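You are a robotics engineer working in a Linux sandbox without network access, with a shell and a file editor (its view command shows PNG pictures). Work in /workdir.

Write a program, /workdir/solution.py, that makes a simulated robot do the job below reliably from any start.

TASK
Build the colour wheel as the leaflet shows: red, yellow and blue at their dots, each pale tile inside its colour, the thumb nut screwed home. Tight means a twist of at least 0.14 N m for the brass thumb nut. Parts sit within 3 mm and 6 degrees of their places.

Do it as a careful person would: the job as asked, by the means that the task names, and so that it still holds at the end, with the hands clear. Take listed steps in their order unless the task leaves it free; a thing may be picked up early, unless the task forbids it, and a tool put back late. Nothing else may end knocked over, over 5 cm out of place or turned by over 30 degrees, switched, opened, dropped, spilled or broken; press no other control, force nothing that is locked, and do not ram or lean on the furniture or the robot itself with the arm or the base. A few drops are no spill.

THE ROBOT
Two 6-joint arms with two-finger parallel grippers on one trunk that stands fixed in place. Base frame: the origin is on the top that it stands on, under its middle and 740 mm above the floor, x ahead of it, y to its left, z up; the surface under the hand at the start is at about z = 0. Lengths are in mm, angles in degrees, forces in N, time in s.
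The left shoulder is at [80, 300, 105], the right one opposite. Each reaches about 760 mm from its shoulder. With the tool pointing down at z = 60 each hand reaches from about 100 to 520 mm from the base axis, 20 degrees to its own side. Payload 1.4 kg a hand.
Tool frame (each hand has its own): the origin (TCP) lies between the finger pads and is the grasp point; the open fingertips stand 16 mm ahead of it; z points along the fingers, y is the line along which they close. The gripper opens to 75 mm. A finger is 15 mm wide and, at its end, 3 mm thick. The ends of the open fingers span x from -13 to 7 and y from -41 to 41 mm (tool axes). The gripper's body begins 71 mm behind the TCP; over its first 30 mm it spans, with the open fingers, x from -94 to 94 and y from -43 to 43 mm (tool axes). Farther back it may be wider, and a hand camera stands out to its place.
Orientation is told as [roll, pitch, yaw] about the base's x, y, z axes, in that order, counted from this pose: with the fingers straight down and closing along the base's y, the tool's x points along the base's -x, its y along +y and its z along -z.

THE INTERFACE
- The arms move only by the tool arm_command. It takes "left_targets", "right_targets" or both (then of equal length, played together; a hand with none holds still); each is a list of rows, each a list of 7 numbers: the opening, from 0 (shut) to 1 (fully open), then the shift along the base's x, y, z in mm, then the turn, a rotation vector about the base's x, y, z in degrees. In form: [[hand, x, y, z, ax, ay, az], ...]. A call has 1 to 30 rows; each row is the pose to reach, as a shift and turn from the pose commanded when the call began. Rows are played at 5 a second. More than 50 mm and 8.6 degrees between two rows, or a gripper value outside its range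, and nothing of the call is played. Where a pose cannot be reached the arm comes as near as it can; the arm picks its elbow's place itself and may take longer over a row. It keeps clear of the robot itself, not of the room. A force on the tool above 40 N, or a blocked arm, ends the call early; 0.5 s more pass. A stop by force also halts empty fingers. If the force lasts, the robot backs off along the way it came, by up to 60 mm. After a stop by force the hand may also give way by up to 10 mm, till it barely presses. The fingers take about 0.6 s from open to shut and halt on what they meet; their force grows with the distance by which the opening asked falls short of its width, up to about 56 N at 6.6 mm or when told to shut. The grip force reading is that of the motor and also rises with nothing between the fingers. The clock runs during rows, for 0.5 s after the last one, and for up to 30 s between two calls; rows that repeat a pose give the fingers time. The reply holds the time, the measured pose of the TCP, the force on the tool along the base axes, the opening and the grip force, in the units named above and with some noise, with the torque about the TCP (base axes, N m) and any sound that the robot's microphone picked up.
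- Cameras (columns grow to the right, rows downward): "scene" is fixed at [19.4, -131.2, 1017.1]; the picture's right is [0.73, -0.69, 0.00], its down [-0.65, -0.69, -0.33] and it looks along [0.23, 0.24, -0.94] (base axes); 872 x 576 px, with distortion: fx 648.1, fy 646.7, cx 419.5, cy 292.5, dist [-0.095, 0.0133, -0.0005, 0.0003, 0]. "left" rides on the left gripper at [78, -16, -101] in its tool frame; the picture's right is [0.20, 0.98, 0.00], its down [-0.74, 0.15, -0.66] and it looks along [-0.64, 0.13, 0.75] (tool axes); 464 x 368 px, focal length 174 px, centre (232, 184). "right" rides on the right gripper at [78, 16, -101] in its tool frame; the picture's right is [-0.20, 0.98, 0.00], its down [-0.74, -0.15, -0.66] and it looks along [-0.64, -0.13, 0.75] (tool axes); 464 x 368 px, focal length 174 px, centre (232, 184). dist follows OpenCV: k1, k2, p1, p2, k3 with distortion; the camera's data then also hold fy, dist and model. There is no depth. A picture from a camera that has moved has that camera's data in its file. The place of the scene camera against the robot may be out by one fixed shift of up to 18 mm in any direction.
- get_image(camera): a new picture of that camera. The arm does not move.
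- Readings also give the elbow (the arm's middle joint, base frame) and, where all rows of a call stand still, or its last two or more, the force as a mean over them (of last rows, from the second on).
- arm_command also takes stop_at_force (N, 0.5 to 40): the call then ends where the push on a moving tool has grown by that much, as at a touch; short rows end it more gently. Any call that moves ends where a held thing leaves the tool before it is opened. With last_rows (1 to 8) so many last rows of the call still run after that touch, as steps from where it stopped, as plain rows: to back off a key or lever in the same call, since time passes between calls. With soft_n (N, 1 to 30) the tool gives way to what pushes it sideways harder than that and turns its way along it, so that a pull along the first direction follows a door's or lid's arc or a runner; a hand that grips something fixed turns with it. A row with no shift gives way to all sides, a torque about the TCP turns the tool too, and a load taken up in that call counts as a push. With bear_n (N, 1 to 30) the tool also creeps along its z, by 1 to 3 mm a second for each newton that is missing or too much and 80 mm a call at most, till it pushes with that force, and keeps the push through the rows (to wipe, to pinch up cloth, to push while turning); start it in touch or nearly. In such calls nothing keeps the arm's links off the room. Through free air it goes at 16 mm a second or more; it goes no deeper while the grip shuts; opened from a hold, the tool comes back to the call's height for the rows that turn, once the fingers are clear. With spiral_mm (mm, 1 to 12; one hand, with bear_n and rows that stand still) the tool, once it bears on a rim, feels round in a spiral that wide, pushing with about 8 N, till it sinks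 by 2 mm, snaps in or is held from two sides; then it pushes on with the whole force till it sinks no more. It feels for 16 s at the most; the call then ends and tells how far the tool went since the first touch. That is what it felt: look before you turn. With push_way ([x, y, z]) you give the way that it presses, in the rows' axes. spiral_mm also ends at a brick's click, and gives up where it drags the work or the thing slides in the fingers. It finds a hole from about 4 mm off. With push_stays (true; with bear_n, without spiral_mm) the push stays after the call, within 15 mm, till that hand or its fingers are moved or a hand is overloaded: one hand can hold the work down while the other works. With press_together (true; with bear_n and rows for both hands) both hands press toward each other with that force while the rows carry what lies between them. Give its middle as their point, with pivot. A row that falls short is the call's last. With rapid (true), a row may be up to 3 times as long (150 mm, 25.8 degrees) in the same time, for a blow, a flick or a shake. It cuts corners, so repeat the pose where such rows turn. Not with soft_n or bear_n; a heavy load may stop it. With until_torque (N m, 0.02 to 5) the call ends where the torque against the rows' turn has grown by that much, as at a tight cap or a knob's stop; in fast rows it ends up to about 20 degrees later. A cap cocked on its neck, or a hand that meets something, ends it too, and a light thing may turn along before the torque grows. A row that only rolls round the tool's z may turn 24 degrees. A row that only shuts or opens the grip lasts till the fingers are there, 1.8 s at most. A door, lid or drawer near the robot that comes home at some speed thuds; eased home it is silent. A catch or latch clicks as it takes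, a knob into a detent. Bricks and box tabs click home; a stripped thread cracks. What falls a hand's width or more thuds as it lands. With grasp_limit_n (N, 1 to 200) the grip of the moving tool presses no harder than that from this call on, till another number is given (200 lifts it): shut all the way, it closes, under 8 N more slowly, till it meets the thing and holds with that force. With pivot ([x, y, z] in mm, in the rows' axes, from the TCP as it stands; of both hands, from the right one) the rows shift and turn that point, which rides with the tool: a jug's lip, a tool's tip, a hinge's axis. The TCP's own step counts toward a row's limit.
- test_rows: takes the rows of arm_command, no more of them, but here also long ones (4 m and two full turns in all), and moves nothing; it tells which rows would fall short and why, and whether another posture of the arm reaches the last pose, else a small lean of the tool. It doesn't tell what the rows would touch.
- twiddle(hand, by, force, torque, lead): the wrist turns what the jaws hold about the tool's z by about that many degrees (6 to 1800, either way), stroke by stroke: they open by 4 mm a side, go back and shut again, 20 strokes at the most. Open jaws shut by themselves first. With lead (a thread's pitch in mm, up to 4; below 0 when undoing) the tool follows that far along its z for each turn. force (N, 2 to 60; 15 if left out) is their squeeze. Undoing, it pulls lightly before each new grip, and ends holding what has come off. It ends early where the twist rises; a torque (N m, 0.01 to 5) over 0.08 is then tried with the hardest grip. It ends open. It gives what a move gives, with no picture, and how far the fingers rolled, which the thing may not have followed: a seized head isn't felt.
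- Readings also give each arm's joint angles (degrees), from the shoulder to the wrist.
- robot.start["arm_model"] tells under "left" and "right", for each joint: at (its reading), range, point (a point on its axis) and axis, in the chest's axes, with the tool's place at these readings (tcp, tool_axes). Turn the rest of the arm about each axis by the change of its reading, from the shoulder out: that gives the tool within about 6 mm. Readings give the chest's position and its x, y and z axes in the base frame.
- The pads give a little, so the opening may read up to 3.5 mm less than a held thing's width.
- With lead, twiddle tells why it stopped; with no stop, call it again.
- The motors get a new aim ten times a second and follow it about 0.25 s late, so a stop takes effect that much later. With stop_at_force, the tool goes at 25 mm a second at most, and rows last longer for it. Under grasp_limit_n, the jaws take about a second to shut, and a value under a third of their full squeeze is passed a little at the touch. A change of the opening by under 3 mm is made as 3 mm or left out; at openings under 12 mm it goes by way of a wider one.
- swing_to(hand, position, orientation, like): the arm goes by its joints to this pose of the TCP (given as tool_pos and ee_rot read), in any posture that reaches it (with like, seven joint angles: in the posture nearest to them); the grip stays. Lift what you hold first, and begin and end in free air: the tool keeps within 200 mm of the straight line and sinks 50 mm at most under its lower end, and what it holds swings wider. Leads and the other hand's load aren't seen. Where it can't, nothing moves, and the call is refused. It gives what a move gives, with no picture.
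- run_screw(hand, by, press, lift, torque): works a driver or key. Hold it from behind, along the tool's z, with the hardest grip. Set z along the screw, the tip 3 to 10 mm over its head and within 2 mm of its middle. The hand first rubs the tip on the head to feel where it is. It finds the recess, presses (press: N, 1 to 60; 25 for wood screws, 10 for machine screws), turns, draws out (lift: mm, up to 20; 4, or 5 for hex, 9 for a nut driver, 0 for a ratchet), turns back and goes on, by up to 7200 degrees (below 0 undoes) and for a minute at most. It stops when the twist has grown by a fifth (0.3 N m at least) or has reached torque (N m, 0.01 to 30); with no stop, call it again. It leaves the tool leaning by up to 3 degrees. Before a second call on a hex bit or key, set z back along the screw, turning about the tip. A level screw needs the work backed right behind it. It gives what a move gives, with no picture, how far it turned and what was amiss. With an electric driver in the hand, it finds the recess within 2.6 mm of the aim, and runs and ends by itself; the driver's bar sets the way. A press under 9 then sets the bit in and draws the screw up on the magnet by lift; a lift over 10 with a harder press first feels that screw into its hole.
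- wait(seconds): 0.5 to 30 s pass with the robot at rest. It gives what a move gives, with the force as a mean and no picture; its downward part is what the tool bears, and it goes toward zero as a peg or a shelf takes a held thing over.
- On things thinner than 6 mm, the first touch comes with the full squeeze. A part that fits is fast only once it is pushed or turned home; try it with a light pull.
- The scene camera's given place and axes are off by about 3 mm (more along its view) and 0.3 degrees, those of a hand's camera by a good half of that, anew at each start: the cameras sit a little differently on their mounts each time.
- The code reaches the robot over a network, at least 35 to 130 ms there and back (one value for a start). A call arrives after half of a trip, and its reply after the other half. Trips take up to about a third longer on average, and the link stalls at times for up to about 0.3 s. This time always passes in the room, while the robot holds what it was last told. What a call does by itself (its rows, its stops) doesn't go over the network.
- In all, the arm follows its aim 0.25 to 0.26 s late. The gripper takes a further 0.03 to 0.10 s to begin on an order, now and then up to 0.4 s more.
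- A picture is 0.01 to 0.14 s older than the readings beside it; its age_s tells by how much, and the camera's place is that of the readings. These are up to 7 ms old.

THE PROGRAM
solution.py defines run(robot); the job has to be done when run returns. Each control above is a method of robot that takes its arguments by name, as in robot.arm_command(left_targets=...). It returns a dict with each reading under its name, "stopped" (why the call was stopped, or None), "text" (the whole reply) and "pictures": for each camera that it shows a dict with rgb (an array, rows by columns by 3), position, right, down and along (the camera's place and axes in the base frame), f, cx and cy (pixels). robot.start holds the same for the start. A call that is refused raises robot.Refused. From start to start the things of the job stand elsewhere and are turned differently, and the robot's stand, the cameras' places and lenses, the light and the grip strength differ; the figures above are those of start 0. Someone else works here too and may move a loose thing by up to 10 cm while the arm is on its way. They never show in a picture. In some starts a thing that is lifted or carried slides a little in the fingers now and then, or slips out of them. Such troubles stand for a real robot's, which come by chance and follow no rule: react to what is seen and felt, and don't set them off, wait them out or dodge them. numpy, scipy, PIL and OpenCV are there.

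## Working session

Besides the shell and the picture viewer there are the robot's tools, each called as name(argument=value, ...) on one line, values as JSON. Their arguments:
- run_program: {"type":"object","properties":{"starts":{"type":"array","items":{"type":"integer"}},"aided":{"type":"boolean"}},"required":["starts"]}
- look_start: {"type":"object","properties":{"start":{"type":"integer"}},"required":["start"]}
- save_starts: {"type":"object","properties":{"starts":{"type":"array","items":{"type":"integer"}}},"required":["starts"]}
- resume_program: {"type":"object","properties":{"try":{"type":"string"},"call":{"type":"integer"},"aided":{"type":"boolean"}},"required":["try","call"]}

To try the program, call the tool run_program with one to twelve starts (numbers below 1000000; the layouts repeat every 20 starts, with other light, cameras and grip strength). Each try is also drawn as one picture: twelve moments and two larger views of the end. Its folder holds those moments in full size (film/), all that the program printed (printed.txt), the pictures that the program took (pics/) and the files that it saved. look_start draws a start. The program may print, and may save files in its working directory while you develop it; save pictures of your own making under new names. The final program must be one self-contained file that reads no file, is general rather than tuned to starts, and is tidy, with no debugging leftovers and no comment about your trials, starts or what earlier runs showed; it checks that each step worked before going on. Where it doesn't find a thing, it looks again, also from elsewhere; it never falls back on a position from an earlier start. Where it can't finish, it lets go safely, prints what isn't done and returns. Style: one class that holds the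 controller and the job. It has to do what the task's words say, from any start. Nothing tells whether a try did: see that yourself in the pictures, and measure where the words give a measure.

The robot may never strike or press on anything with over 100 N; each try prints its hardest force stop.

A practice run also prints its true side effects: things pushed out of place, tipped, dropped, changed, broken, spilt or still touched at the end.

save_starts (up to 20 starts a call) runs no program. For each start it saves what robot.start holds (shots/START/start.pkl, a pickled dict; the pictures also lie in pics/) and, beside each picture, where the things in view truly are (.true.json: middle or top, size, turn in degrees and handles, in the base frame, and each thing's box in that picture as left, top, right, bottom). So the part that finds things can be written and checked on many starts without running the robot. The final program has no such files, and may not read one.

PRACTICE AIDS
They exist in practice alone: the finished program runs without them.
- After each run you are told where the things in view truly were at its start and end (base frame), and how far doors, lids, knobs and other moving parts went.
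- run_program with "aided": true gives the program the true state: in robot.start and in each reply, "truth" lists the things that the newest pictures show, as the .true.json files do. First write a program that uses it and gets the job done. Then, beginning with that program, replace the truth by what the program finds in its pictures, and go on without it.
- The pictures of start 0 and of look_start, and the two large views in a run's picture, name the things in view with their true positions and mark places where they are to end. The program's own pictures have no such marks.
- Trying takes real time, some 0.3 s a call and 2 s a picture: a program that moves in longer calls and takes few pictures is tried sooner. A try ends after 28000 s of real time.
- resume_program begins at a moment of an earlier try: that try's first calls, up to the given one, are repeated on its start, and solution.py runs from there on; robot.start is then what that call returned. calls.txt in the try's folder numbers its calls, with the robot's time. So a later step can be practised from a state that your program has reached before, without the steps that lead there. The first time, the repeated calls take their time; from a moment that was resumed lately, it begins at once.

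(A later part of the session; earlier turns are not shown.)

```bash
cd /workdir && sed -n 355,560p src/c_job.py | cut -c1-200
```

```text
    def recognise_fallen(self, arm, view, part):
        """Look for a part that fell: it may lie askew, on the board or on other parts."""
        others = [arm.board @ other.seat if other.placed else other.seen.pose
                  for other in self.parts if other.shape is part.shape and (other.placed or other.seen)]
        fits = [fit for floor in (TRAY_Z, POCKET_Z, LATTICE_Z)
                for fit in spot_parts(view, part.shape, self.tool(arm)[:3, 3], floor, ASKEW)
                if fit.worth > part.shape.least and colour_misfit(part, fit.colours) < 7 and fit.pose[0, 3] < self.far
                and all(np.linalg.norm(fit.pose[:3, 3] - pose[:3, 3]) > 8 for pose in others)
                and sum(gap(fit.pose, pose) < 18 for _, _, pose in part.failures) < 3]
        for fit in fits: self.note('  fallen?', fit.worth, fit.share, fit.pose[:3, 3], turn_of(fit.pose) / DEG, colour_misfit(part, fit.colours))  #DEV
        part.seen = max(fits, key=lambda fit: fit.worth - colour_misfit(part, fit.colours) / 40, default=None)
        if part.seen: self.log('fit', part.shape, part.seen)  #DEV

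    def survey(self, arm):
        """Look over the tray on this arm's side of the board."""
        middle = arm.board[1, 3] + arm.sign * 265
        arm.opening = OPEN
        for x, y, lean in ((380, -50, 0), (250, -50, -12), (250, 50, -12), (380, 50, 0)):
            self.travel(arm, upright(x, middle + arm.sign * y, 90, 0, lean * DEG))
            self.recognise(arm, self.look(arm))

    def search(self, part):
        """Look for a part all over the table, first near where it was last; then once more, as if it had fallen."""
        self.note('SEARCH', part.name)  #DEV
        places = [part.near] + [np.array([x, y]) for x in (200, 310, 420) for y in range(-480, 481, 120)]
        places.sort(key=lambda place: np.linalg.norm(place - part.near))
        for fallen, (x, y) in product((part.fallen, True), places):
            arm = self.arms[int(y < 0)]
            arm.opening, part.fallen = OPEN, fallen
            tool = self.viewpoint(arm, level_pose(x + 20, y, 0, 0), 0, -8 * DEG, 90)
            self.travel(arm, at_height(tool, max(90, self.cruising_height(arm, tool))))
            view = self.look(arm)
            self.recognise(arm, view)
            if part.fallen and not part.seen:
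                self.recognise_fallen(arm, view, part)
            if part.seen:
                return
        raise RuntimeError(f"the {part.name} can't be found")

    # -------------------------------------------------------------------------------------- planning

    def strain(self, arm, tool):
        """How awkward a tool pose is: near a joint's limit, the arm's base, the mast, the post or the leaflet."""
        corners = carry(tool, BODY)
        from_base, from_mast = (np.linalg.norm(corners[:, :2] - xy, axis=1).min() for xy in (arm.points[0, :2], 0))
        if from_base < 80 or from_mast < 60 or near_fingers(carry(inverse(tool), np.r_[arm.board[:2, 3], POST_Z])):
            return np.inf
        room = leeway(arm, joints_for(arm, tool))
        if room < 3.5 * DEG:
            return np.inf
        overhang = (corners[:, 0] - 0.55 * corners[:, 2]).max() - self.far + 10
        return (7 * DEG / room) ** 2 + max(0, 100 - from_base) / 4 + max(0, overhang) / 5

    def best_move(self, part, source, targets, entry, upright_only=False):
        """The cheapest (cost, arm, grasp, target) that takes a part from a pose to one of an arm's targets."""
        best = (np.inf, None, None, None)
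        for arm in self.arms:
            for grasp, cost in grasps_of(part.shape):
                if cost >= best[0] or (cost and upright_only):
                    break
                cost += 3 * sum(side == arm.side and np.linalg.norm(turn_of(failed @ inverse(grasp))) < 25 * DEG
                                for side, failed, _ in part.failures)
                cost += self.strain(arm, source @ grasp)
                for target in targets(arm):
                    total = cost
                    for pose in (target @ entry, target):
                        total += self.strain(arm, pose @ grasp) / 2 if total < best[0] else 0
                    if total < best[0]:
                        best = (total, arm, grasp, target)
        return best

    def free_spot(self, part, yaw):
        """A pose with this yaw on the bare table between the arms, and the room that a part has there."""
        obstacles = [((0, 0), 60), (self.arms[0].board[:2, 3], BOARD_RADIUS)] + [(xy, 70) for xy in self.homes]
        obstacles += [(other.seen.pose[:2, 3], other.shape.span) for other in self.parts
                      if other.seen and other is not part]
        places = np.array(list(product(np.arange(100, self.far - 100, 10), range(-120, 121, 10))))
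        outlines = places[:, None] + carry(level_pose(0, 0, 0, yaw), raised(part.shape.points[::3], 0))[:, :2]
        room = np.min([np.linalg.norm(outlines - xy, axis=2).min(1) - radius for xy, radius in obstacles], axis=0)
        best = np.argmax(np.minimum(room, 35) - np.linalg.norm(places - (210, 0), axis=1) / 20)
        return level_pose(*places[best], 0, yaw), room[best]

    def plan(self, part):
        """The arm, grasp and target for a part's next move, and whether that only sets it down on the way."""
        def direct(source):
            return self.best_move(part, source, lambda arm: alike_poses(part.shape, arm.board @ part.seat),
                                  entry_of(part), part.shape is NUT)

        lying, relay = levelled(part.seen.pose), False
        cost, *move = (np.inf,) if part.fallen else direct(lying)
        for yaw in np.arange(0, part.shape.period or 1e-3, np.pi / 6):
            spot, room = self.free_spot(part, yaw)
            onward = 3.5 + max(0, 20 - room) / 2
            onward += direct(spot)[0] if onward + 0.5 < cost else np.inf
            if onward < cost:
                stops = alike_poses(part.shape, spot)
                first, *way = self.best_move(part, lying, lambda arm: stops, pose_of((0, 0, 15)))
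                if first + onward < cost:
                    cost, move, relay = first + onward, way, True
        if cost == np.inf:
            raise RuntimeError(f"the {part.name} is out of reach")
        self.note('PLAN', part.name, move[0].side, 'cost', cost, 'yaw', yaw_of(move[1] @ DOWN) / DEG, 'lean', tilt_of(move[1]) / DEG, 'relay', relay, move[2][:2, 3])  #DEV
        return (*move, relay)

    # -------------------------------------------------------------------------------------- handling

    def refit(self, view, part, slack):
        """Bring a lying part's pose up to date if it is still there, give or take the slack."""
        thing, play = part.seen, ASKEW if part.fallen else FLAT
        steps = {0, -slack, slack}
        fit = max((fit_edges(view, part.shape, moved(thing.pose, shift), (8, 8, *play, 8), (6, 4, 2.5, 1.5, 1.5))
                   for shift in product(steps, steps, steps if part.fallen else [0])), key=share_of)
        colour = colour_of(view, part.shape, fit.pose)
        self.note('refit', fit.share, fit.count, offset_of(inverse(thing.pose) @ fit.pose)[:3], 'z', fit.pose[2, 3], 'tilt', tilt_of(fit.pose) / DEG, colour[0], colour_misfit(part, [colour]))  #DEV
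        self.log('fit', part.shape, fit)  #DEV
        if fit.share < part.shape.least or fit.count < 30 or colour_misfit(part, [colour]) > 25:
            return False
        thing.pose, thing.colours = fit.pose if part.fallen else levelled(fit.pose), thing.colours + [colour]
        return True

    def approach(self, arm, part, grasp):
        """Bring the open fingers just above a part's grip, following it in pictures. False if it isn't there."""
        def above(height):
            return moved(levelled(thing.pose) @ grasp, (0, 0, height))

        thing = part.seen
        arm.opening, part.near = 2 * part.shape.radius + 11, thing.pose[:2, 3]
        self.travel(arm, above(32))
        view = self.look(arm)
        if not self.refit(view, part, 9):
            self.note('MOVED', part.name)  #DEV
            part.seen = None
            self.recognise(arm, view)
            return False
        if gap(self.tool(arm), above(32)) > 7:
            self.ease_to(arm, above(28))
        for tolerance in (2.5, 2.5, 4):
            self.ease_to(arm, above(8))
            self.refit(self.look(arm), part, 0)
            if gap(self.tool(arm), above(8)) < tolerance:
                self.share_out()
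                return part.seen is thing
        self.note('NO APPROACH')  #DEV
        return False

    def pick(self, arm, part, grasp):
        """Feel for the height of a part that the fingers are above, and lift it. False if that fails."""
        shape, lying = part.shape, levelled(part.seen.pose)
        resting = moved(grasp, (0, 0, TIP - shape.grip_z if shape.hole else 0))
        touched = self.touch_down(arm, lying @ resting)
        felt = self.tool(arm)[2, 3] - resting[2, 3]
        if felt > lying[2, 3] + (12 if part.fallen else 7):
            self.note('BLOCKED', felt - lying[2, 3])  #DEV
            return False
        if touched:
            lying[2, 3] = felt
        if shape.hole or not touched:
            self.ease_to(arm, lying @ grasp)
        self.set_jaws(arm, 0, grasp_limit_n=200)
        self.held, self.taken = part, inverse(self.tool(arm)) @ lying
        self.note('shut', self.width(arm), 'touched', touched, 'z', lying[2, 3], 'seen', part.seen.pose[2, 3], 'off', (grasp @ self.taken)[:3, 3])  #DEV
        self.taken[1, 3] = 0
        self.grip = self.taken
        if self.holding(arm):
            self.rise(arm, 30)
            if self.check_grip(arm, self.look(arm)):
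                return True
        self.let_go(arm)
        return False

    def holding(self, arm):
        """Whether the jaws are as wide as the part in hand."""
        return abs(self.width(arm) + 1.5 - 2 * self.held.shape.radius) < 4

    def let_go(self, arm):
        """Open the jaws a little and draw them up; a part that they no longer hold counts as fallen."""
        part, pose = self.held, self.tool(arm) @ self.grip
        part.near, part.seen.pose = pose[:2, 3], levelled(pose, min(TRAY_Z, pose[2, 3]))
        part.fallen, self.held = not self.holding(arm), None
        if part.fallen:
            self.note('LOST', part.name, self.width(arm), pose[:3, 3])  #DEV
            print(f"The {part.name} isn't in the fingers.")
            part.seen = None
        self.set_jaws(arm, 2 * part.shape.radius + 11)
        self.rise(arm, 30)

    def check_grip(self, arm, view):
        """Measure how the held part sits in the fingers, and hide it in the view. False if it's gone."""
        shape, tool = self.held.shape, self.tool(arm)
        if not self.holding(arm):
            return False
        fit = max((fit_edges(view, shape, tool @ pose_of((shift, 0, 0)) @ self.grip, (3, 0.5, 0.3, 0.4, 0.4, 6),
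                             prior=tool @ self.taken, axes=tool) for shift in (0, -2.5, 2.5)), key=share_of)
        loose = max((fit_edges(view, shape, tool @ pose_of((0, 0, dz)) @ self.grip, (2, 0.5, 5, 1, 8, 6), (6, 4, 2.5, 1.5, 1.5), tool @ self.taken, tool) for dz in (0, 5)), key=share_of)  #DEV
        self.log('fit', shape, fit)  #DEV
        self.note('grip', fit.share, fit.count, 'change', offset_of(inverse(tool @ self.taken) @ fit.pose) / [1, 1, 1, DEG, DEG, DEG], 'at', (inverse(tool) @ fit.pose)[:3, 3], 'loose', loose.share, (i
        self.grip = inverse(tool) @ fit.pose
        hide(view, shape, fit.pose, 3)
        return True

    def hand_for(self, pose):
        """The tool pose that holds the part in this pose."""
        return pose @ inverse(self.grip)

    def held_offset(self, arm, pose):
        """How far the held part is from a pose, in that pose's axes."""
```

```bash
cd /workdir && ls && wc -l src/*.py solution.py && cat src/a_head.py
```

```text
build.py
bundle.py
cd.py
cd2.py
cd3.py
cd4.py
col.py
dev.py
exp_body.py
exp_in.py
exp_lib.py
exp_nut.py
fitb.py
fitk.py
fk2.py
fr.py
geo.py
geo2.py
geo3.py
geo4.py
gr.py
ih.py
kin.py
lag.py
ov.py
pics
runs
shots
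sm.py
solution.py
sp.py
src
src_v1
src_v2
src_v3
src_v4
src_v5
start0
stiff.py
tmp
tp.py
tplan.py
tv.py
   489 src/a_head.py
    96 src/b_arm.py
   802 src/c_job.py
   101 src/z_dev.py
  1346 solution.py
  2834 total
"""Build the colour wheel: twelve tiles, then spacer, pointer and thumb nut, in the leaflet's order.

The arms' readings are degrees off and their joints stick, so each arm is first calibrated against
the board's white lattice. Parts are found by fitting their edges in the hand cameras' pictures, and
a held part is lined up with its place in one and the same picture. Lengths in mm, angles in radians
unless a name or call says otherwise; a pose is a 4 x 4 matrix.
"""
from contextlib import suppress
from itertools import product
from types import SimpleNamespace

import cv2
import numpy as np
from scipy.optimize import least_squares, linear_sum_assignment
from scipy.spatial.transform import Rotation

DEG = np.pi / 180
DOWN = np.diag([-1.0, 1.0, -1.0, 1.0])      # the tool with its fingers straight down
JOINTS = [0, 1, 3, 4, 5, 6]                 # the readings that belong to real joints
DITHER = np.array([0.7, 1.2, -1.2, 0.9, 0.7, 0.9]) * DEG    # just beyond each joint's friction
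STIFFNESS = np.array([80, 80, 80, 10, 10, 10]) * 1000.0     # of the joints, in N mm per radian
TIP = 16.0                                  # fingertips ahead of the TCP
OPEN = 75.0                                 # the widest opening
FINGER = np.array([[5, 0, 16], [-6, 0, 16], [5, 3, 16], [-6, 3, 16], [10, 0, -58], [10, 23, -58],
                   [-62, 0, -58], [-62, 23, -58], [10, 0, -72], [10, 24, -72]], float)
BODY = np.array([[-94, -43, -71], [-94, 43, -71], [94, -35, -85], [94, 35, -85]], float)    # the hand's corners

TRAY_Z, POCKET_Z, LATTICE_Z, POST_Z = 4.0, 11.5, 19.5, 69.5
BOARD_RADIUS, DOT_RADIUS = 116.0, 107.0
FLAT, ASKEW = (1.5, 0.7, 0.7), (4, 8, 8)    # play in height and tilt (degrees) of a part that was laid or fell
# The colours in the leaflet's order: the pockets' direction from the red dot (degrees), and the hue
# and saturation of the large and of the pale tile.
COLOURS = {"blue": (120, (223, 0.62), (217, 0.28)), "yellow": (240, (49, 0.74), (52, 0.29)),
           "red": (0, (0, 0.65), (0, 0.28)), "purple": (60, (268, 0.51), (270, 0.22)),
           "green": (180, (133, 0.51), (121, 0.2)), "orange": (300, (23, 0.74), (27, 0.48))}
POINTER_YAW = 300 * DEG                     # the pointer lies on the line from blue to orange
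HOVER = 6.0                                 # how far above the post a part is lined up
PITCH, TIGHT = 1.25, 0.14                   # the nut's thread, and its least twist in N m
# How a tile goes into its pocket. Each stage: outward and upward of its seat (mm), inner edge down
# and twist (degrees), push inward and downward (N), rows. The first is where it is lined up.
TIPPING = [(3.5, 17.0, 10, 0.0, 0.0, 0.0, 0),
           (3.5, 6.5, 10, 0.0, 0.0, 0.6, 5),
           (-0.7, 6.5, 10, 0.0, 2.0, 0.5, 8),
           (-0.7, 4.0, 7, 1.5, 2.0, 1.0, 3),
           (-0.7, 2.0, 4, -1.5, 2.0, 1.5, 4),
           (0.0, 0.0, 0, 0.0, 0.0, 2.5, 4)]


# ---------------------------------------------------------------------------------------- geometry

def pose_of(shift=(0, 0, 0), turn=(0, 0, 0)):
    """The pose with this translation and rotation vector."""
    pose = np.eye(4)
    pose[:3, :3] = cv2.Rodrigues(np.array(turn, float))[0]
    pose[:3, 3] = shift
    return pose


def level_pose(x, y, z, yaw):
    """A pose without tilt."""
    return pose_of((x, y, z), (0, 0, yaw))


def inverse(pose):
    result = np.eye(4)
    result[:3, :3] = pose[:3, :3].T
    result[:3, 3] = -pose[:3, :3].T @ pose[:3, 3]
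    return result


def turn_of(pose):
    """The rotation vector of a pose."""
    return Rotation.from_matrix(pose[:3, :3]).as_rotvec()


def offset_of(pose):
    """Translation and rotation vector as six numbers."""
    return np.r_[pose[:3, 3], turn_of(pose)]


def yaw_of(pose):
    return np.arctan2(pose[1, 0] - pose[0, 1], pose[0, 0] + pose[1, 1])


def levelled(pose, z=None):
    """The pose without its tilt, perhaps at another height."""
    return level_pose(pose[0, 3], pose[1, 3], pose[2, 3] if z is None else z, yaw_of(pose))


def moved(pose, shift=(0, 0, 0), turn=(0, 0, 0)):
    """The pose turned about its own origin and shifted, both in base axes."""
    result = pose_of(turn=turn) @ pose
    result[:3, 3] = pose[:3, 3] + shift
    return result


def at_height(pose, z):
    return moved(pose, (0, 0, z - pose[2, 3]))


def carry(pose, points):
    """Points given in the frame of a pose, in the frame that the pose is given in."""
    return points @ pose[:3, :3].T + pose[:3, 3]


def gap(a, b):
    """Horizontal distance between two poses."""
    return np.hypot(*(a[:2, 3] - b[:2, 3]))


def wrap(angle, period=2 * np.pi):
    """The angle brought to within half a period of zero."""
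    return (angle + period / 2) % period - period / 2


def axes_pose(axes, position):
    """The pose with these nearly orthonormal axes and this position."""
    u, _, v = np.linalg.svd(np.array(axes, float).T)
    pose = np.eye(4)
    pose[:3, :3] = u @ v
    pose[:3, 3] = position
    return pose


def read_tool(reply, side):
    """A tool's pose as its arm reads it."""
    turn = Rotation.from_euler("xyz", reply[side + "_ee_rot"], degrees=True).as_rotvec()
    return pose_of(reply[side + "_tool_pos"], turn) @ DOWN


def read_camera(picture):
    """A hand camera's pose as its arm reads it."""
    return axes_pose([picture["right"], picture["down"], picture["along"]], picture["position"])


# ------------------------------------------------------------------------------- shapes of the parts

def fan(first, last, count):
    """Unit vectors at evenly spaced angles."""
    angles = np.linspace(first, last, count)
    return np.c_[np.cos(angles), np.sin(angles)]


def circle(count):
    return fan(0, 2 * np.pi * (1 - 1 / count), count)


def raised(points, z):
    """Points of a plane at this height."""
    return np.c_[points, np.full(len(points), float(z))]


def along(normals):
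    """Directions of an outline with these outward normals."""
    return raised(np.c_[-normals[:, 1], normals[:, 0]], 0)


def sector_outline(inner, outer, inset, spacing):
    """Points and outward normals of a sixth of a ring, centred on the x axis."""
    points, normals = [], []
    for radius, sign in ((outer, 1), (inner, -1)):
        half = np.pi / 6 - np.arcsin((inset + 1.8) / radius)
        rays = fan(-half, half, int(2 * half * radius / spacing) + 2)
        points.append(rays * radius)
        normals.append(rays * sign)
    for sign in (1, -1):
        ray, normal = np.array([0.75 ** 0.5, sign * 0.5]), np.array([-0.5, sign * 0.75 ** 0.5])
        radii = np.linspace(inner + 1.8, outer - 1.8, int((outer - inner) / spacing))
        points.append(radii[:, None] * ray - inset * normal)
        normals.append(np.tile(normal, (len(radii), 1)))
    return np.vstack(points), np.vstack(normals)


def blade_outline():
    """Points and outward normals of the pointer's two blades."""
    x = np.linspace(16, 70, 16)
    points = np.c_[x, 9.5 - x / 9]
    normals = np.tile(np.array([1, 9]) / np.hypot(1, 9), (len(x), 1))
    flips = [(1, 1), (1, -1), (-1, 1), (-1, -1)]
    return np.vstack([points * f for f in flips]), np.vstack([normals * f for f in flips])


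def make_shape(radius, foot, top, hole, grip_z, period, outline=None, plate=None, seat_radius=0.0, least=0.62):
    """An upright cylinder (knob, hub or body) and perhaps a flat plate; the origin is under the cylinder.

    The shape repeats after a turn by the period (0 if it's round); at least that share of its edges must be seen.
    """
    points, normals = outline or (circle(24) * radius, circle(24))
    points = points - (seat_radius, 0)
    return SimpleNamespace(radius=radius, foot=foot, top=top, hole=hole, grip_z=grip_z, period=period,
                           points=points, normals=normals, plate=plate, seat_radius=seat_radius, least=least,
                           face=plate[1] if plate else top, span=np.linalg.norm(points, axis=1).max() + 2)


LARGE = make_shape(6.5, 10, 27, 0, 26.0, 2 * np.pi, sector_outline(58.7, 97.3, 2.7, 2.6), (0, 10), 78.0)
SMALL = make_shape(6.5, 10, 27, 0, 26.0, 2 * np.pi, sector_outline(22.7, 53.3, 2.7, 1.8), (0, 10), 38.0)
SPACER = make_shape(11.9, 1, 24, 4.4, 25.0, 0)
POINTER = make_shape(13.0, 0, 14, 4.4, 19.0, np.pi, blade_outline(), (1.5, 8.4))
NUT = make_shape(13.3, 3, 14, 4.2, 19.0, 0, least=0.5)


def part_edges(shape, eye):
    """Points and directions of the edges that show from an eye given in the part's frame."""
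    points, directions = [], []

    def add(xy, normals, z, shown):
        points.append(raised(xy[shown], z))
        directions.append(along(normals[shown]))

    def facing(xy, normals, slant=0.22):
        return ((eye[:2] - xy) * normals).sum(1) > slant * eye[2]

    if shape.plate:
        xy, normals = shape.points, shape.normals
        wall = facing(xy, normals, 0)       # of a wall seen at a grazing angle only the foot shows clearly
        for z, shown in ((shape.plate[1], ~wall | facing(xy, normals)), (shape.plate[0], wall)):
            sight = (eye[:2] - xy) * (shape.top - z) / (eye[2] - z)
            nearest = np.clip(-(xy * sight).sum(1) / ((sight ** 2).sum(1) + 1e-9), 0, 1)
            clear = np.linalg.norm(xy + nearest[:, None] * sight, axis=1) > shape.radius + 2
            add(xy, normals, z, shown & clear)
    rays = circle(int(shape.radius * 3))
    add(rays * shape.radius, rays, shape.top, slice(None))
    if shape.hole:
        add(circle(16) * shape.hole, circle(16), shape.top, slice(None))
    if shape is not POINTER:
        add(rays * shape.radius, rays, shape.foot, facing(rays * shape.radius, rays))
        if np.hypot(*eye[:2]) > 0.3 * eye[2]:
            heights = np.arange(shape.foot + 2, shape.top - 1, 2.5)
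            flank = np.arccos(min(1, shape.radius / np.hypot(*eye[:2])))
            for angle in np.arctan2(eye[1], eye[0]) + np.array([flank, -flank]):
                points.append(np.c_[np.tile(fan(angle, angle, 1) * shape.radius, (len(heights), 1)), heights])
                directions.append(np.tile([0, 0, 1.0], (len(heights), 1)))
    return np.vstack(points), np.vstack(directions)


def board_edges():
    """Edges of the white lattice and its dots, at z = 0, each running with the white on its left."""
    points, normals = [circle(200) * BOARD_RADIUS], [circle(200)]
    for angle in range(0, 360, 60):
        turn = level_pose(0, 0, 0, angle * DEG)[:2, :2].T
        for inner, outer in ((58, 98), (22, 54)):
            xy, out = sector_outline(inner, outer, 2, 3.5)
            points.append(xy @ turn)
            normals.append(-out @ turn)
        if angle % 120 == 0:
            points.append((circle(14) * 6.5 + (DOT_RADIUS, 0)) @ turn)
            normals.append(-circle(14) @ turn)
    return raised(np.vstack(points), 0), along(np.vstack(normals))


BOARD_EDGES = board_edges()


# ------------------------------------------------------------------------------------------ pictures

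def project(view, points):
    """Pixels of points given in the base frame; points behind the camera land outside the picture."""
    local = (points - view.pose[:3, 3]) @ view.pose[:3, :3]
    pixels = view.f * local[..., :2] / np.maximum(local[..., 2:], 1) + view.centre
    return np.where(local[..., 2:] > 1, np.clip(pixels, -4000, 4000), -4000.0)


def sample(image, pixels, outside=0):
    """An image's values at these pixels."""
    pixels = np.atleast_2d(pixels).astype(np.float32)
    grid = pixels.reshape(len(pixels), -1, 2)
    values = cv2.remap(image, grid, None, cv2.INTER_LINEAR, borderMode=cv2.BORDER_CONSTANT,
                       borderValue=(outside,) * 4)
    return values.reshape(pixels.shape[:-1] + image.shape[2:])


def cover(mask, pixels, margin):
    """Mark the convex hull of these pixels, and a margin round it."""
    hull = cv2.convexHull(np.round(pixels).astype(np.int32))
    cv2.fillConvexPoly(mask, hull, 1)
    cv2.polylines(mask, [hull], True, 1, 2 * margin + 1)


def top_view(view, centre, half, z, scale):
    """The picture laid onto a level plane (rows along x, columns along y), where it's valid, and the grid."""
    steps = np.arange(-half, half, 1 / scale)
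    x, y = np.meshgrid(centre[0] + steps, centre[1] + steps, indexing="ij")
    grid = np.stack([x, y, np.full_like(x, z)], -1)
    pixels = project(view, grid)
    return sample(view.image, pixels), sample(view.hidden, pixels, 1) == 0, grid


def peaks(score, count, radius, least):
    """Indices of the highest local maxima."""
    tops = (score == cv2.dilate(score, np.ones((2 * radius + 1,) * 2))) & (score > least)
    places = np.argwhere(tops)
    return [tuple(p) for p in places[np.argsort(-score[tops])[:count]]]


def seek_edges(view, points, directions, reach, white):
    """Look across the model's edges for those in the picture: the points in sight, their normals and offsets."""
    pixels = project(view, points)
    usable = sample(view.hidden, pixels, 1) == 0
    points, pixels = points[usable], pixels[usable]
    if len(points) == 0:
        return points, pixels, np.zeros(0)
    run = project(view, points + 0.3 * directions[usable]) - pixels
    run /= np.linalg.norm(run, axis=1, keepdims=True) + 1e-9
    normals = np.c_[-run[:, 1], run[:, 0]]
    steps = np.arange(-np.ceil(2 * reach) - 2, np.ceil(2 * reach) + 3) / 2
    line = pixels[:, None] + normals[:, None] * steps[:, None]
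    profile = sum(sample(view.image, line + side * run[:, None]) for side in (-1, 0, 1)) / 3
    if white:
        slope = profile[:, :-2].min(2) - profile[:, 2:].min(2)
    else:
        slope = np.linalg.norm(profile[:, :-2] - profile[:, 2:], axis=2)
    slope *= sample(view.hidden, line[:, 1:-1], 1) == 0
    before, middle, after, steps = slope[:, :-2], slope[:, 1:-1], slope[:, 2:], steps[2:-2]
    strength = np.where((middle >= before) & (middle >= after) & (middle > 5), middle, 0)
    worth = np.sqrt(strength) if white else np.minimum(strength, 30)
    best = np.argmax(worth * np.exp(-0.5 * (steps / reach) ** 2), axis=1)
    a, b, c, found = (values[np.arange(len(best)), best] for values in (before, middle, after, strength))
    offsets = steps[best] + 0.25 * (a - c) / np.minimum(a - 2 * b + c, -1e-6)
    return points, normals, np.where(found > 0, offsets, np.nan)


def fit_edges(view, shape, pose, sigma, reaches=(4, 2.5, 1.5, 1.5), prior=None, axes=None):
    """Refine the pose of a part (or of the board, without a shape) until its edges lie on the picture's.

    sigma is the spread (mm, degrees) round the prior, in the axes of another pose; both are the given pose
    unless named. The result tells how many edge points were in sight and which share of them matched.
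    """
    from_prior = inverse(pose if prior is None else prior)
    scaled = np.kron(np.eye(2), np.eye(3) if axes is None else (from_prior @ axes)[:3, :3]) / sigma
    scaled[:, 3:] /= DEG
    firmness = scaled @ scaled.T
    share, count = 0.0, 0
    for reach in reaches:
        local, directions = part_edges(shape, carry(inverse(pose), view.pose[:3, 3])) if shape else BOARD_EDGES
        points, normals, offsets = seek_edges(view, carry(pose, local), directions @ pose[:3, :3].T, reach, not shape)
        count, found = len(points), np.isfinite(offsets)
        if found.sum() < 8:
            return SimpleNamespace(pose=pose, share=0.0, count=count)
        points, normals, offsets = points[found], normals[found], offsets[found]
        seen = carry(inverse(view.pose), points)
        pull = np.c_[normals, -(normals * seen[:, :2]).sum(1) / seen[:, 2]] * view.f / seen[:, 2:]
        pull = pull @ view.pose[:3, :3].T @ pose[:3, :3]
        jacobian = np.c_[pull, np.cross(carry(inverse(pose), points), pull)]
        so_far, step = offset_of(from_prior @ pose), np.zeros(6)
        for width in reach * np.array([1, 0.6, 0.4, 0.3, 0.3]):
            weights = 1 / (1 + ((offsets - jacobian @ step) / width) ** 2) / (0.4 * reach) ** 2
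            information = jacobian.T @ (jacobian * weights[:, None]) + firmness
            step = np.linalg.solve(information, jacobian.T @ (weights * offsets) - firmness @ so_far)
        pose = pose @ pose_of(step[:3], step[3:])
        share = (abs(offsets - jacobian @ step) < 0.7).sum() / count
    return SimpleNamespace(pose=pose, share=share, count=count)


def share_of(fit):
    return fit.share


def colour_of(view, shape, pose):
    """Hue (degrees), saturation, brightness and doubt of each colour that a part's upper face may have.

    There are several where a channel is overexposed, since that may be brighter than it shows.
    """
    if shape.plate:
        xy = shape.points - shape.normals * (1.0 if shape is POINTER else 3.0)
    else:
        xy = shape.normals * (shape.radius + shape.hole) / 2
    pixels = project(view, carry(pose, raised(xy, shape.face)))
    shown = sample(view.hidden, pixels, 1) == 0
    rgb = np.median(sample(view.image, pixels[shown]), axis=0) if shown.any() else np.zeros(3)
    gains = np.array(list(product(*[(1, 1.08, 1.16, 1.24) if level > 248 else (1,) for level in rgb])))
    colours = cv2.cvtColor((rgb * gains / view.white / 255).astype(np.float32)[None], cv2.COLOR_RGB2HSV)[0]
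    return np.c_[colours, (((gains - 1) / 0.2) ** 2).sum(1)]


def spot_parts(view, shape, centre, floor, play):
    """Things of this shape that lie near the centre, with so much play in their height and tilt."""
    scale = 0.7
    image, valid, grid = top_view(view, centre, 140 + shape.span, floor + shape.face, scale)
    dx, dy = (cv2.Sobel(image, cv2.CV_32F, *order) / 8 for order in ((0, 1), (1, 0)))
    weight = cv2.erode(valid.astype(np.uint8), np.ones((3, 3))) / ((dx ** 2 + dy ** 2).sum(2) + 40)
    fields = [cv2.GaussianBlur((field.sum(2) * weight).astype(np.float32), (0, 0), 0.9)
              for field in (dx ** 2 - dy ** 2, 2 * dx * dy)]
    points, normals = shape.points, shape.normals
    if shape.hole:
        points, normals = np.vstack([points, circle(8) * shape.hole]), np.vstack([normals, circle(8)])
    middle = int(shape.span * scale) + 1
    yaws = np.arange(0, shape.period - 1e-6, 3.5 / shape.span) if shape.period else [0.0]
    best, best_yaw = np.zeros(valid.shape, np.float32), np.zeros(valid.shape)
    for yaw in yaws:
        turn = level_pose(0, 0, 0, yaw)[:2, :2].T
        cells = tuple(np.round(points @ turn * scale).astype(int).T + middle)
        doubled = 2 * (np.arctan2(normals[:, 1], normals[:, 0]) + yaw)
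        score = 0
        for field, wave in zip(fields, (np.cos, np.sin)):
            kernel = np.zeros((2 * middle + 1,) * 2, np.float32)
            np.add.at(kernel, cells, wave(doubled) / len(points))
            score = score + cv2.filter2D(field, -1, kernel, borderType=cv2.BORDER_CONSTANT)
        best_yaw[score > best] = yaw
        best = np.maximum(best, score)
    fits = []
    for cell in peaks(best, 12, 2, 0.2):
        away = np.r_[grid[cell][:2] - view.pose[:2, 3], 0] / (view.pose[2, 3] - floor)
        for slide in (0, 5):
            start = level_pose(*(np.r_[grid[cell][:2], floor] + slide * away), best_yaw[cell])
            fits.append(fit_edges(view, shape, start, (20, 20, *play, 20), (3, 2, 1.5)))
    found = []
    for fit in sorted(fits, key=lambda fit: -fit.share):
        if fit.share > 0.45 and fit.count > 30 and all(gap(fit.pose, other.pose) > 18 for other in found):
            whole = len(part_edges(shape, carry(inverse(fit.pose), view.pose[:3, 3]))[0])
            fit.shape, fit.worth = shape, fit.share * np.sqrt(min(1, fit.count / whole))
            fit.colours = [colour_of(view, shape, fit.pose)]
            found.append(fit)
    return found


def turn_to_dots(view, pose):
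    """The board's pose turned in sixths till its x axis points at the red dot, and how clear that is."""
    rays = raised(circle(6) * DOT_RADIUS, 0)
    pixels = project(view, carry(pose, rays))
    beside = project(view, carry(pose @ level_pose(0, 0, 0, 8 * DEG), rays))
    shown = (sample(view.hidden, pixels, 1) == 0) & (sample(view.hidden, beside, 1) == 0)
    ratio = (sample(view.image, pixels) + 5) / (sample(view.image, beside) + 5)
    tints = np.array([[1, 0.3, 0.3], [1, 1, 1], [0.35, 0.5, 0.95], [1, 1, 1], [1, 0.95, 0.35], [1, 1, 1]])
    ratio /= ratio.max(1, keepdims=True)
    misfit = [(((np.roll(ratio, -k, 0) - tints) ** 2).sum(1) * np.roll(shown, -k)).sum() for k in range(6)]
    first, second = np.argsort(misfit)[:2]
    return pose @ level_pose(0, 0, 0, first * np.pi / 3), misfit[second] - misfit[first]


def spot_board(view, pivot, tilts):
    """Search a whole picture for the board, allowing for a hand that leans by these tilts about the pivot."""
    scale, trials = 0.4, []
    radii = np.hypot(*np.mgrid[-52:53, -52:53]) / scale
    rim, around = (radii > 99) & (radii < 115), (abs(radii - DOT_RADIUS) > 11) & (abs(radii - DOT_RADIUS) < 21)
    for tilt in tilts:
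        lean = pose_of(pivot, np.r_[tilt, 0]) @ pose_of(-pivot)
        leaning = SimpleNamespace(**{**vars(view), "pose": lean @ view.pose})
        image, valid, grid = top_view(leaning, pivot, 400, LATTICE_Z, scale)
        whiteness = image.min(2) / (image.max(2) + 30) * valid
        sums = [[cv2.filter2D(layer.astype(np.float32), -1, (band / band.sum()).astype(np.float32),
                              borderType=cv2.BORDER_CONSTANT) for layer in (whiteness, valid)]
                for band in (rim, around)]
        (inside, inside_seen), (outside, outside_seen) = sums
        score = (inside / (inside_seen + 1e-3) - outside / (outside_seen + 1e-3)) * np.sqrt(abs(inside_seen))
        score[np.minimum(inside_seen, outside_seen) < 0.25] = 0
        trials += [(score[cell], inverse(lean), grid[cell]) for cell in peaks(score, 2, 8, 0.03)]
    spread = 0.7 if len(tilts) == 1 else 4
    sigma, fits = (30, 30, 4 * spread, spread, spread, 30), []
    for _, unlean, centre in sorted(trials, key=lambda trial: -trial[0])[:4]:
        for yaw in np.arange(0, 60, 10) * DEG:
            fits.append(fit_edges(view, None, unlean @ level_pose(*centre, yaw), sigma, (9, 6, 4, 2.5, 1.5)))
    best = max(fits, key=lambda fit: fit.share * fit.count, default=None)
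    if best is None or best.share < 0.5 or best.count < 150:
        return None
    pose, clarity = turn_to_dots(view, best.pose)
    return fit_edges(view, None, pose, sigma, (2, 1.5)) if clarity > 0.12 else None


def rim_colours(view, board):
    """Samples of the board's white rim."""
    pixels = project(view, carry(board, raised(circle(90) * DOT_RADIUS, 0)))
    return sample(view.image, pixels)[sample(view.hidden, pixels, 1) == 0]


def white_of(samples):
    """A camera's colour cast, from samples of something white that aren't overexposed."""
    samples = samples[np.argsort(samples.max(1))]
    samples = samples[:max(40, (samples.max(1) < 250).sum())]
    return np.median(samples / samples.max(1, keepdims=True), axis=0)


def hide(view, shape, pose, margin):
    """Mark the pixels that a part hides."""
    for outline, heights in ((circle(16) * shape.radius, (shape.foot, shape.top)), (shape.points, shape.plate)):
        if heights:
            corners = np.vstack([raised(outline, z) for z in heights])
            cover(view.hidden, project(view, carry(pose, corners)), margin)


def make_view(picture, pose, tool, opening, white):
    """A hand camera's picture with its true pose, and the pixels that the gripper hides."""
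    image = cv2.GaussianBlur(np.asarray(picture["rgb"], np.float32), (0, 0), 0.6)
    view = SimpleNamespace(image=image, pose=pose, f=picture["f"], white=white,
                           centre=np.array([picture["cx"], picture["cy"]]) - 0.5,
                           hidden=np.ones(image.shape[:2], np.uint8))
    view.hidden[3:int(0.68 * len(image)), 3:-3] = 0
    for side in (1, -1):
        cover(view.hidden, project(view, carry(tool, (FINGER + (0, opening / 2, 0)) * (1, side, 1))), 3)
    return view
```

```bash
cd /workdir && cat src/b_arm.py
```

```text
# -------------------------------------------------------------------------------------------- an arm

def describe_arm(start, side):
    """An arm's geometry, and room for what is learnt about it."""
    model, chest = start["arm_model"][side], np.array(start["chest position"])
    axes, tool = np.array(model["axis"], float)[JOINTS], read_tool(start, side)
    arm = SimpleNamespace(side=side, sign=1 if side == "left" else -1,
                          at=np.radians(model["at"])[JOINTS], limits=np.radians(model["range"])[JOINTS],
                          axes=axes / np.linalg.norm(axes, axis=1, keepdims=True),
                          points=np.array(model["point"])[JOINTS] + chest,
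                          home=axes_pose(model["tool_axes"], model["tcp"] + chest),
                          mount=inverse(tool) @ read_camera(start["pictures"][side]),
                          errors=np.zeros(15), white=np.ones(3), aim=tool, opening=OPEN, board=None, parked=True)
    arm.joints = solve(arm, tool, arm.at)
    return arm


def forward(arm, joints):
    """The tool's pose as the arm reads it, and its Jacobian."""
    pose, axes, points = np.eye(4), [], []
    for axis, point, angle in zip(arm.axes, arm.points, joints - arm.at):
        axes.append(pose[:3, :3] @ axis)
        points.append(pose[:3, :3] @ point + pose[:3, 3])
        link = pose_of(turn=axis * angle)
        link[:3, 3] = point - link[:3, :3] @ point
        pose = pose @ link
    pose = pose @ arm.home
    return pose, np.vstack([np.cross(axes, pose[:3, 3] - points).T, np.transpose(axes)])


def solve(arm, pose, joints):
    """Joint readings for a pose as the arm reads it, or None."""
    for _ in range(25):
        now, jacobian = forward(arm, joints)
        miss = np.r_[pose[:3, 3] - now[:3, 3], turn_of(pose @ inverse(now))]
        if abs(miss).max() < 1e-3:
            return joints
        step = np.linalg.lstsq(jacobian, miss, rcond=None)[0]
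        joints = joints + step * min(1, 0.5 / abs(step).max())
    return None


def true_tool(arm, joints, errors=None):
    """Where the tool really is. The errors are six joint offsets, six of the camera's mount and a shift."""
    errors = arm.errors if errors is None else errors
    return moved(forward(arm, joints + errors[:6])[0], errors[12:])


def true_mount(arm, errors=None):
    """Where the camera really sits in the tool's frame."""
    errors = arm.errors if errors is None else errors
    return arm.mount @ pose_of(errors[6:9], errors[9:12])


def bearing(arm, pose):
    """Direction from the arm's base to a pose."""
    return np.arctan2(pose[1, 3] - arm.points[0, 1], pose[0, 3] - arm.points[0, 0])


def joints_for(arm, tool):
    """Joint readings that truly bring the tool to this pose, whatever the joints' limits, or None."""
    heading = bearing(arm, tool @ pose_of((-44, 0, -120)))
    roll = wrap(yaw_of(tool @ DOWN) - heading)
    seed = np.r_[heading / arm.axes[0, 2], np.radians([25, 85, 60, 90]), roll / arm.axes[5, 2]]
    joints = solve(arm, moved(tool, -arm.errors[12:]), seed)
    return None if joints is None else joints - arm.errors[:6]


def leeway(arm, joints):
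    """How far the joints are from their limits."""
    if joints is None:
        return -np.inf
    return min((joints - arm.limits[:, 0]).min(), (arm.limits[:, 1] - joints).min())


def joints_leaning(arm, tool):
    """Joint readings for the pose, with the fingers leaning outward as far as the wrist's limit demands."""
    heading = bearing(arm, tool)
    for lean in np.arange(0, 45, 2) * DEG:
        joints = joints_for(arm, moved(tool, turn=lean * np.array([np.sin(heading), -np.cos(heading), 0])))
        if leeway(arm, joints) > 2 * DEG:
            return joints
    return None


def joints_pushing(arm, tool, force):
    """The joints' aim with which the tool, held at this pose, pushes with this force."""
    joints = joints_leaning(arm, tool)
    return None if joints is None else joints + forward(arm, joints)[1][:3].T @ force / STIFFNESS


def upright(x, y, z, yaw, lean=0.0):
    """A tool pose with the fingers down, or leaning away from the camera."""
    return level_pose(x, y, z, yaw) @ DOWN @ pose_of(turn=(0, -lean, 0))
```

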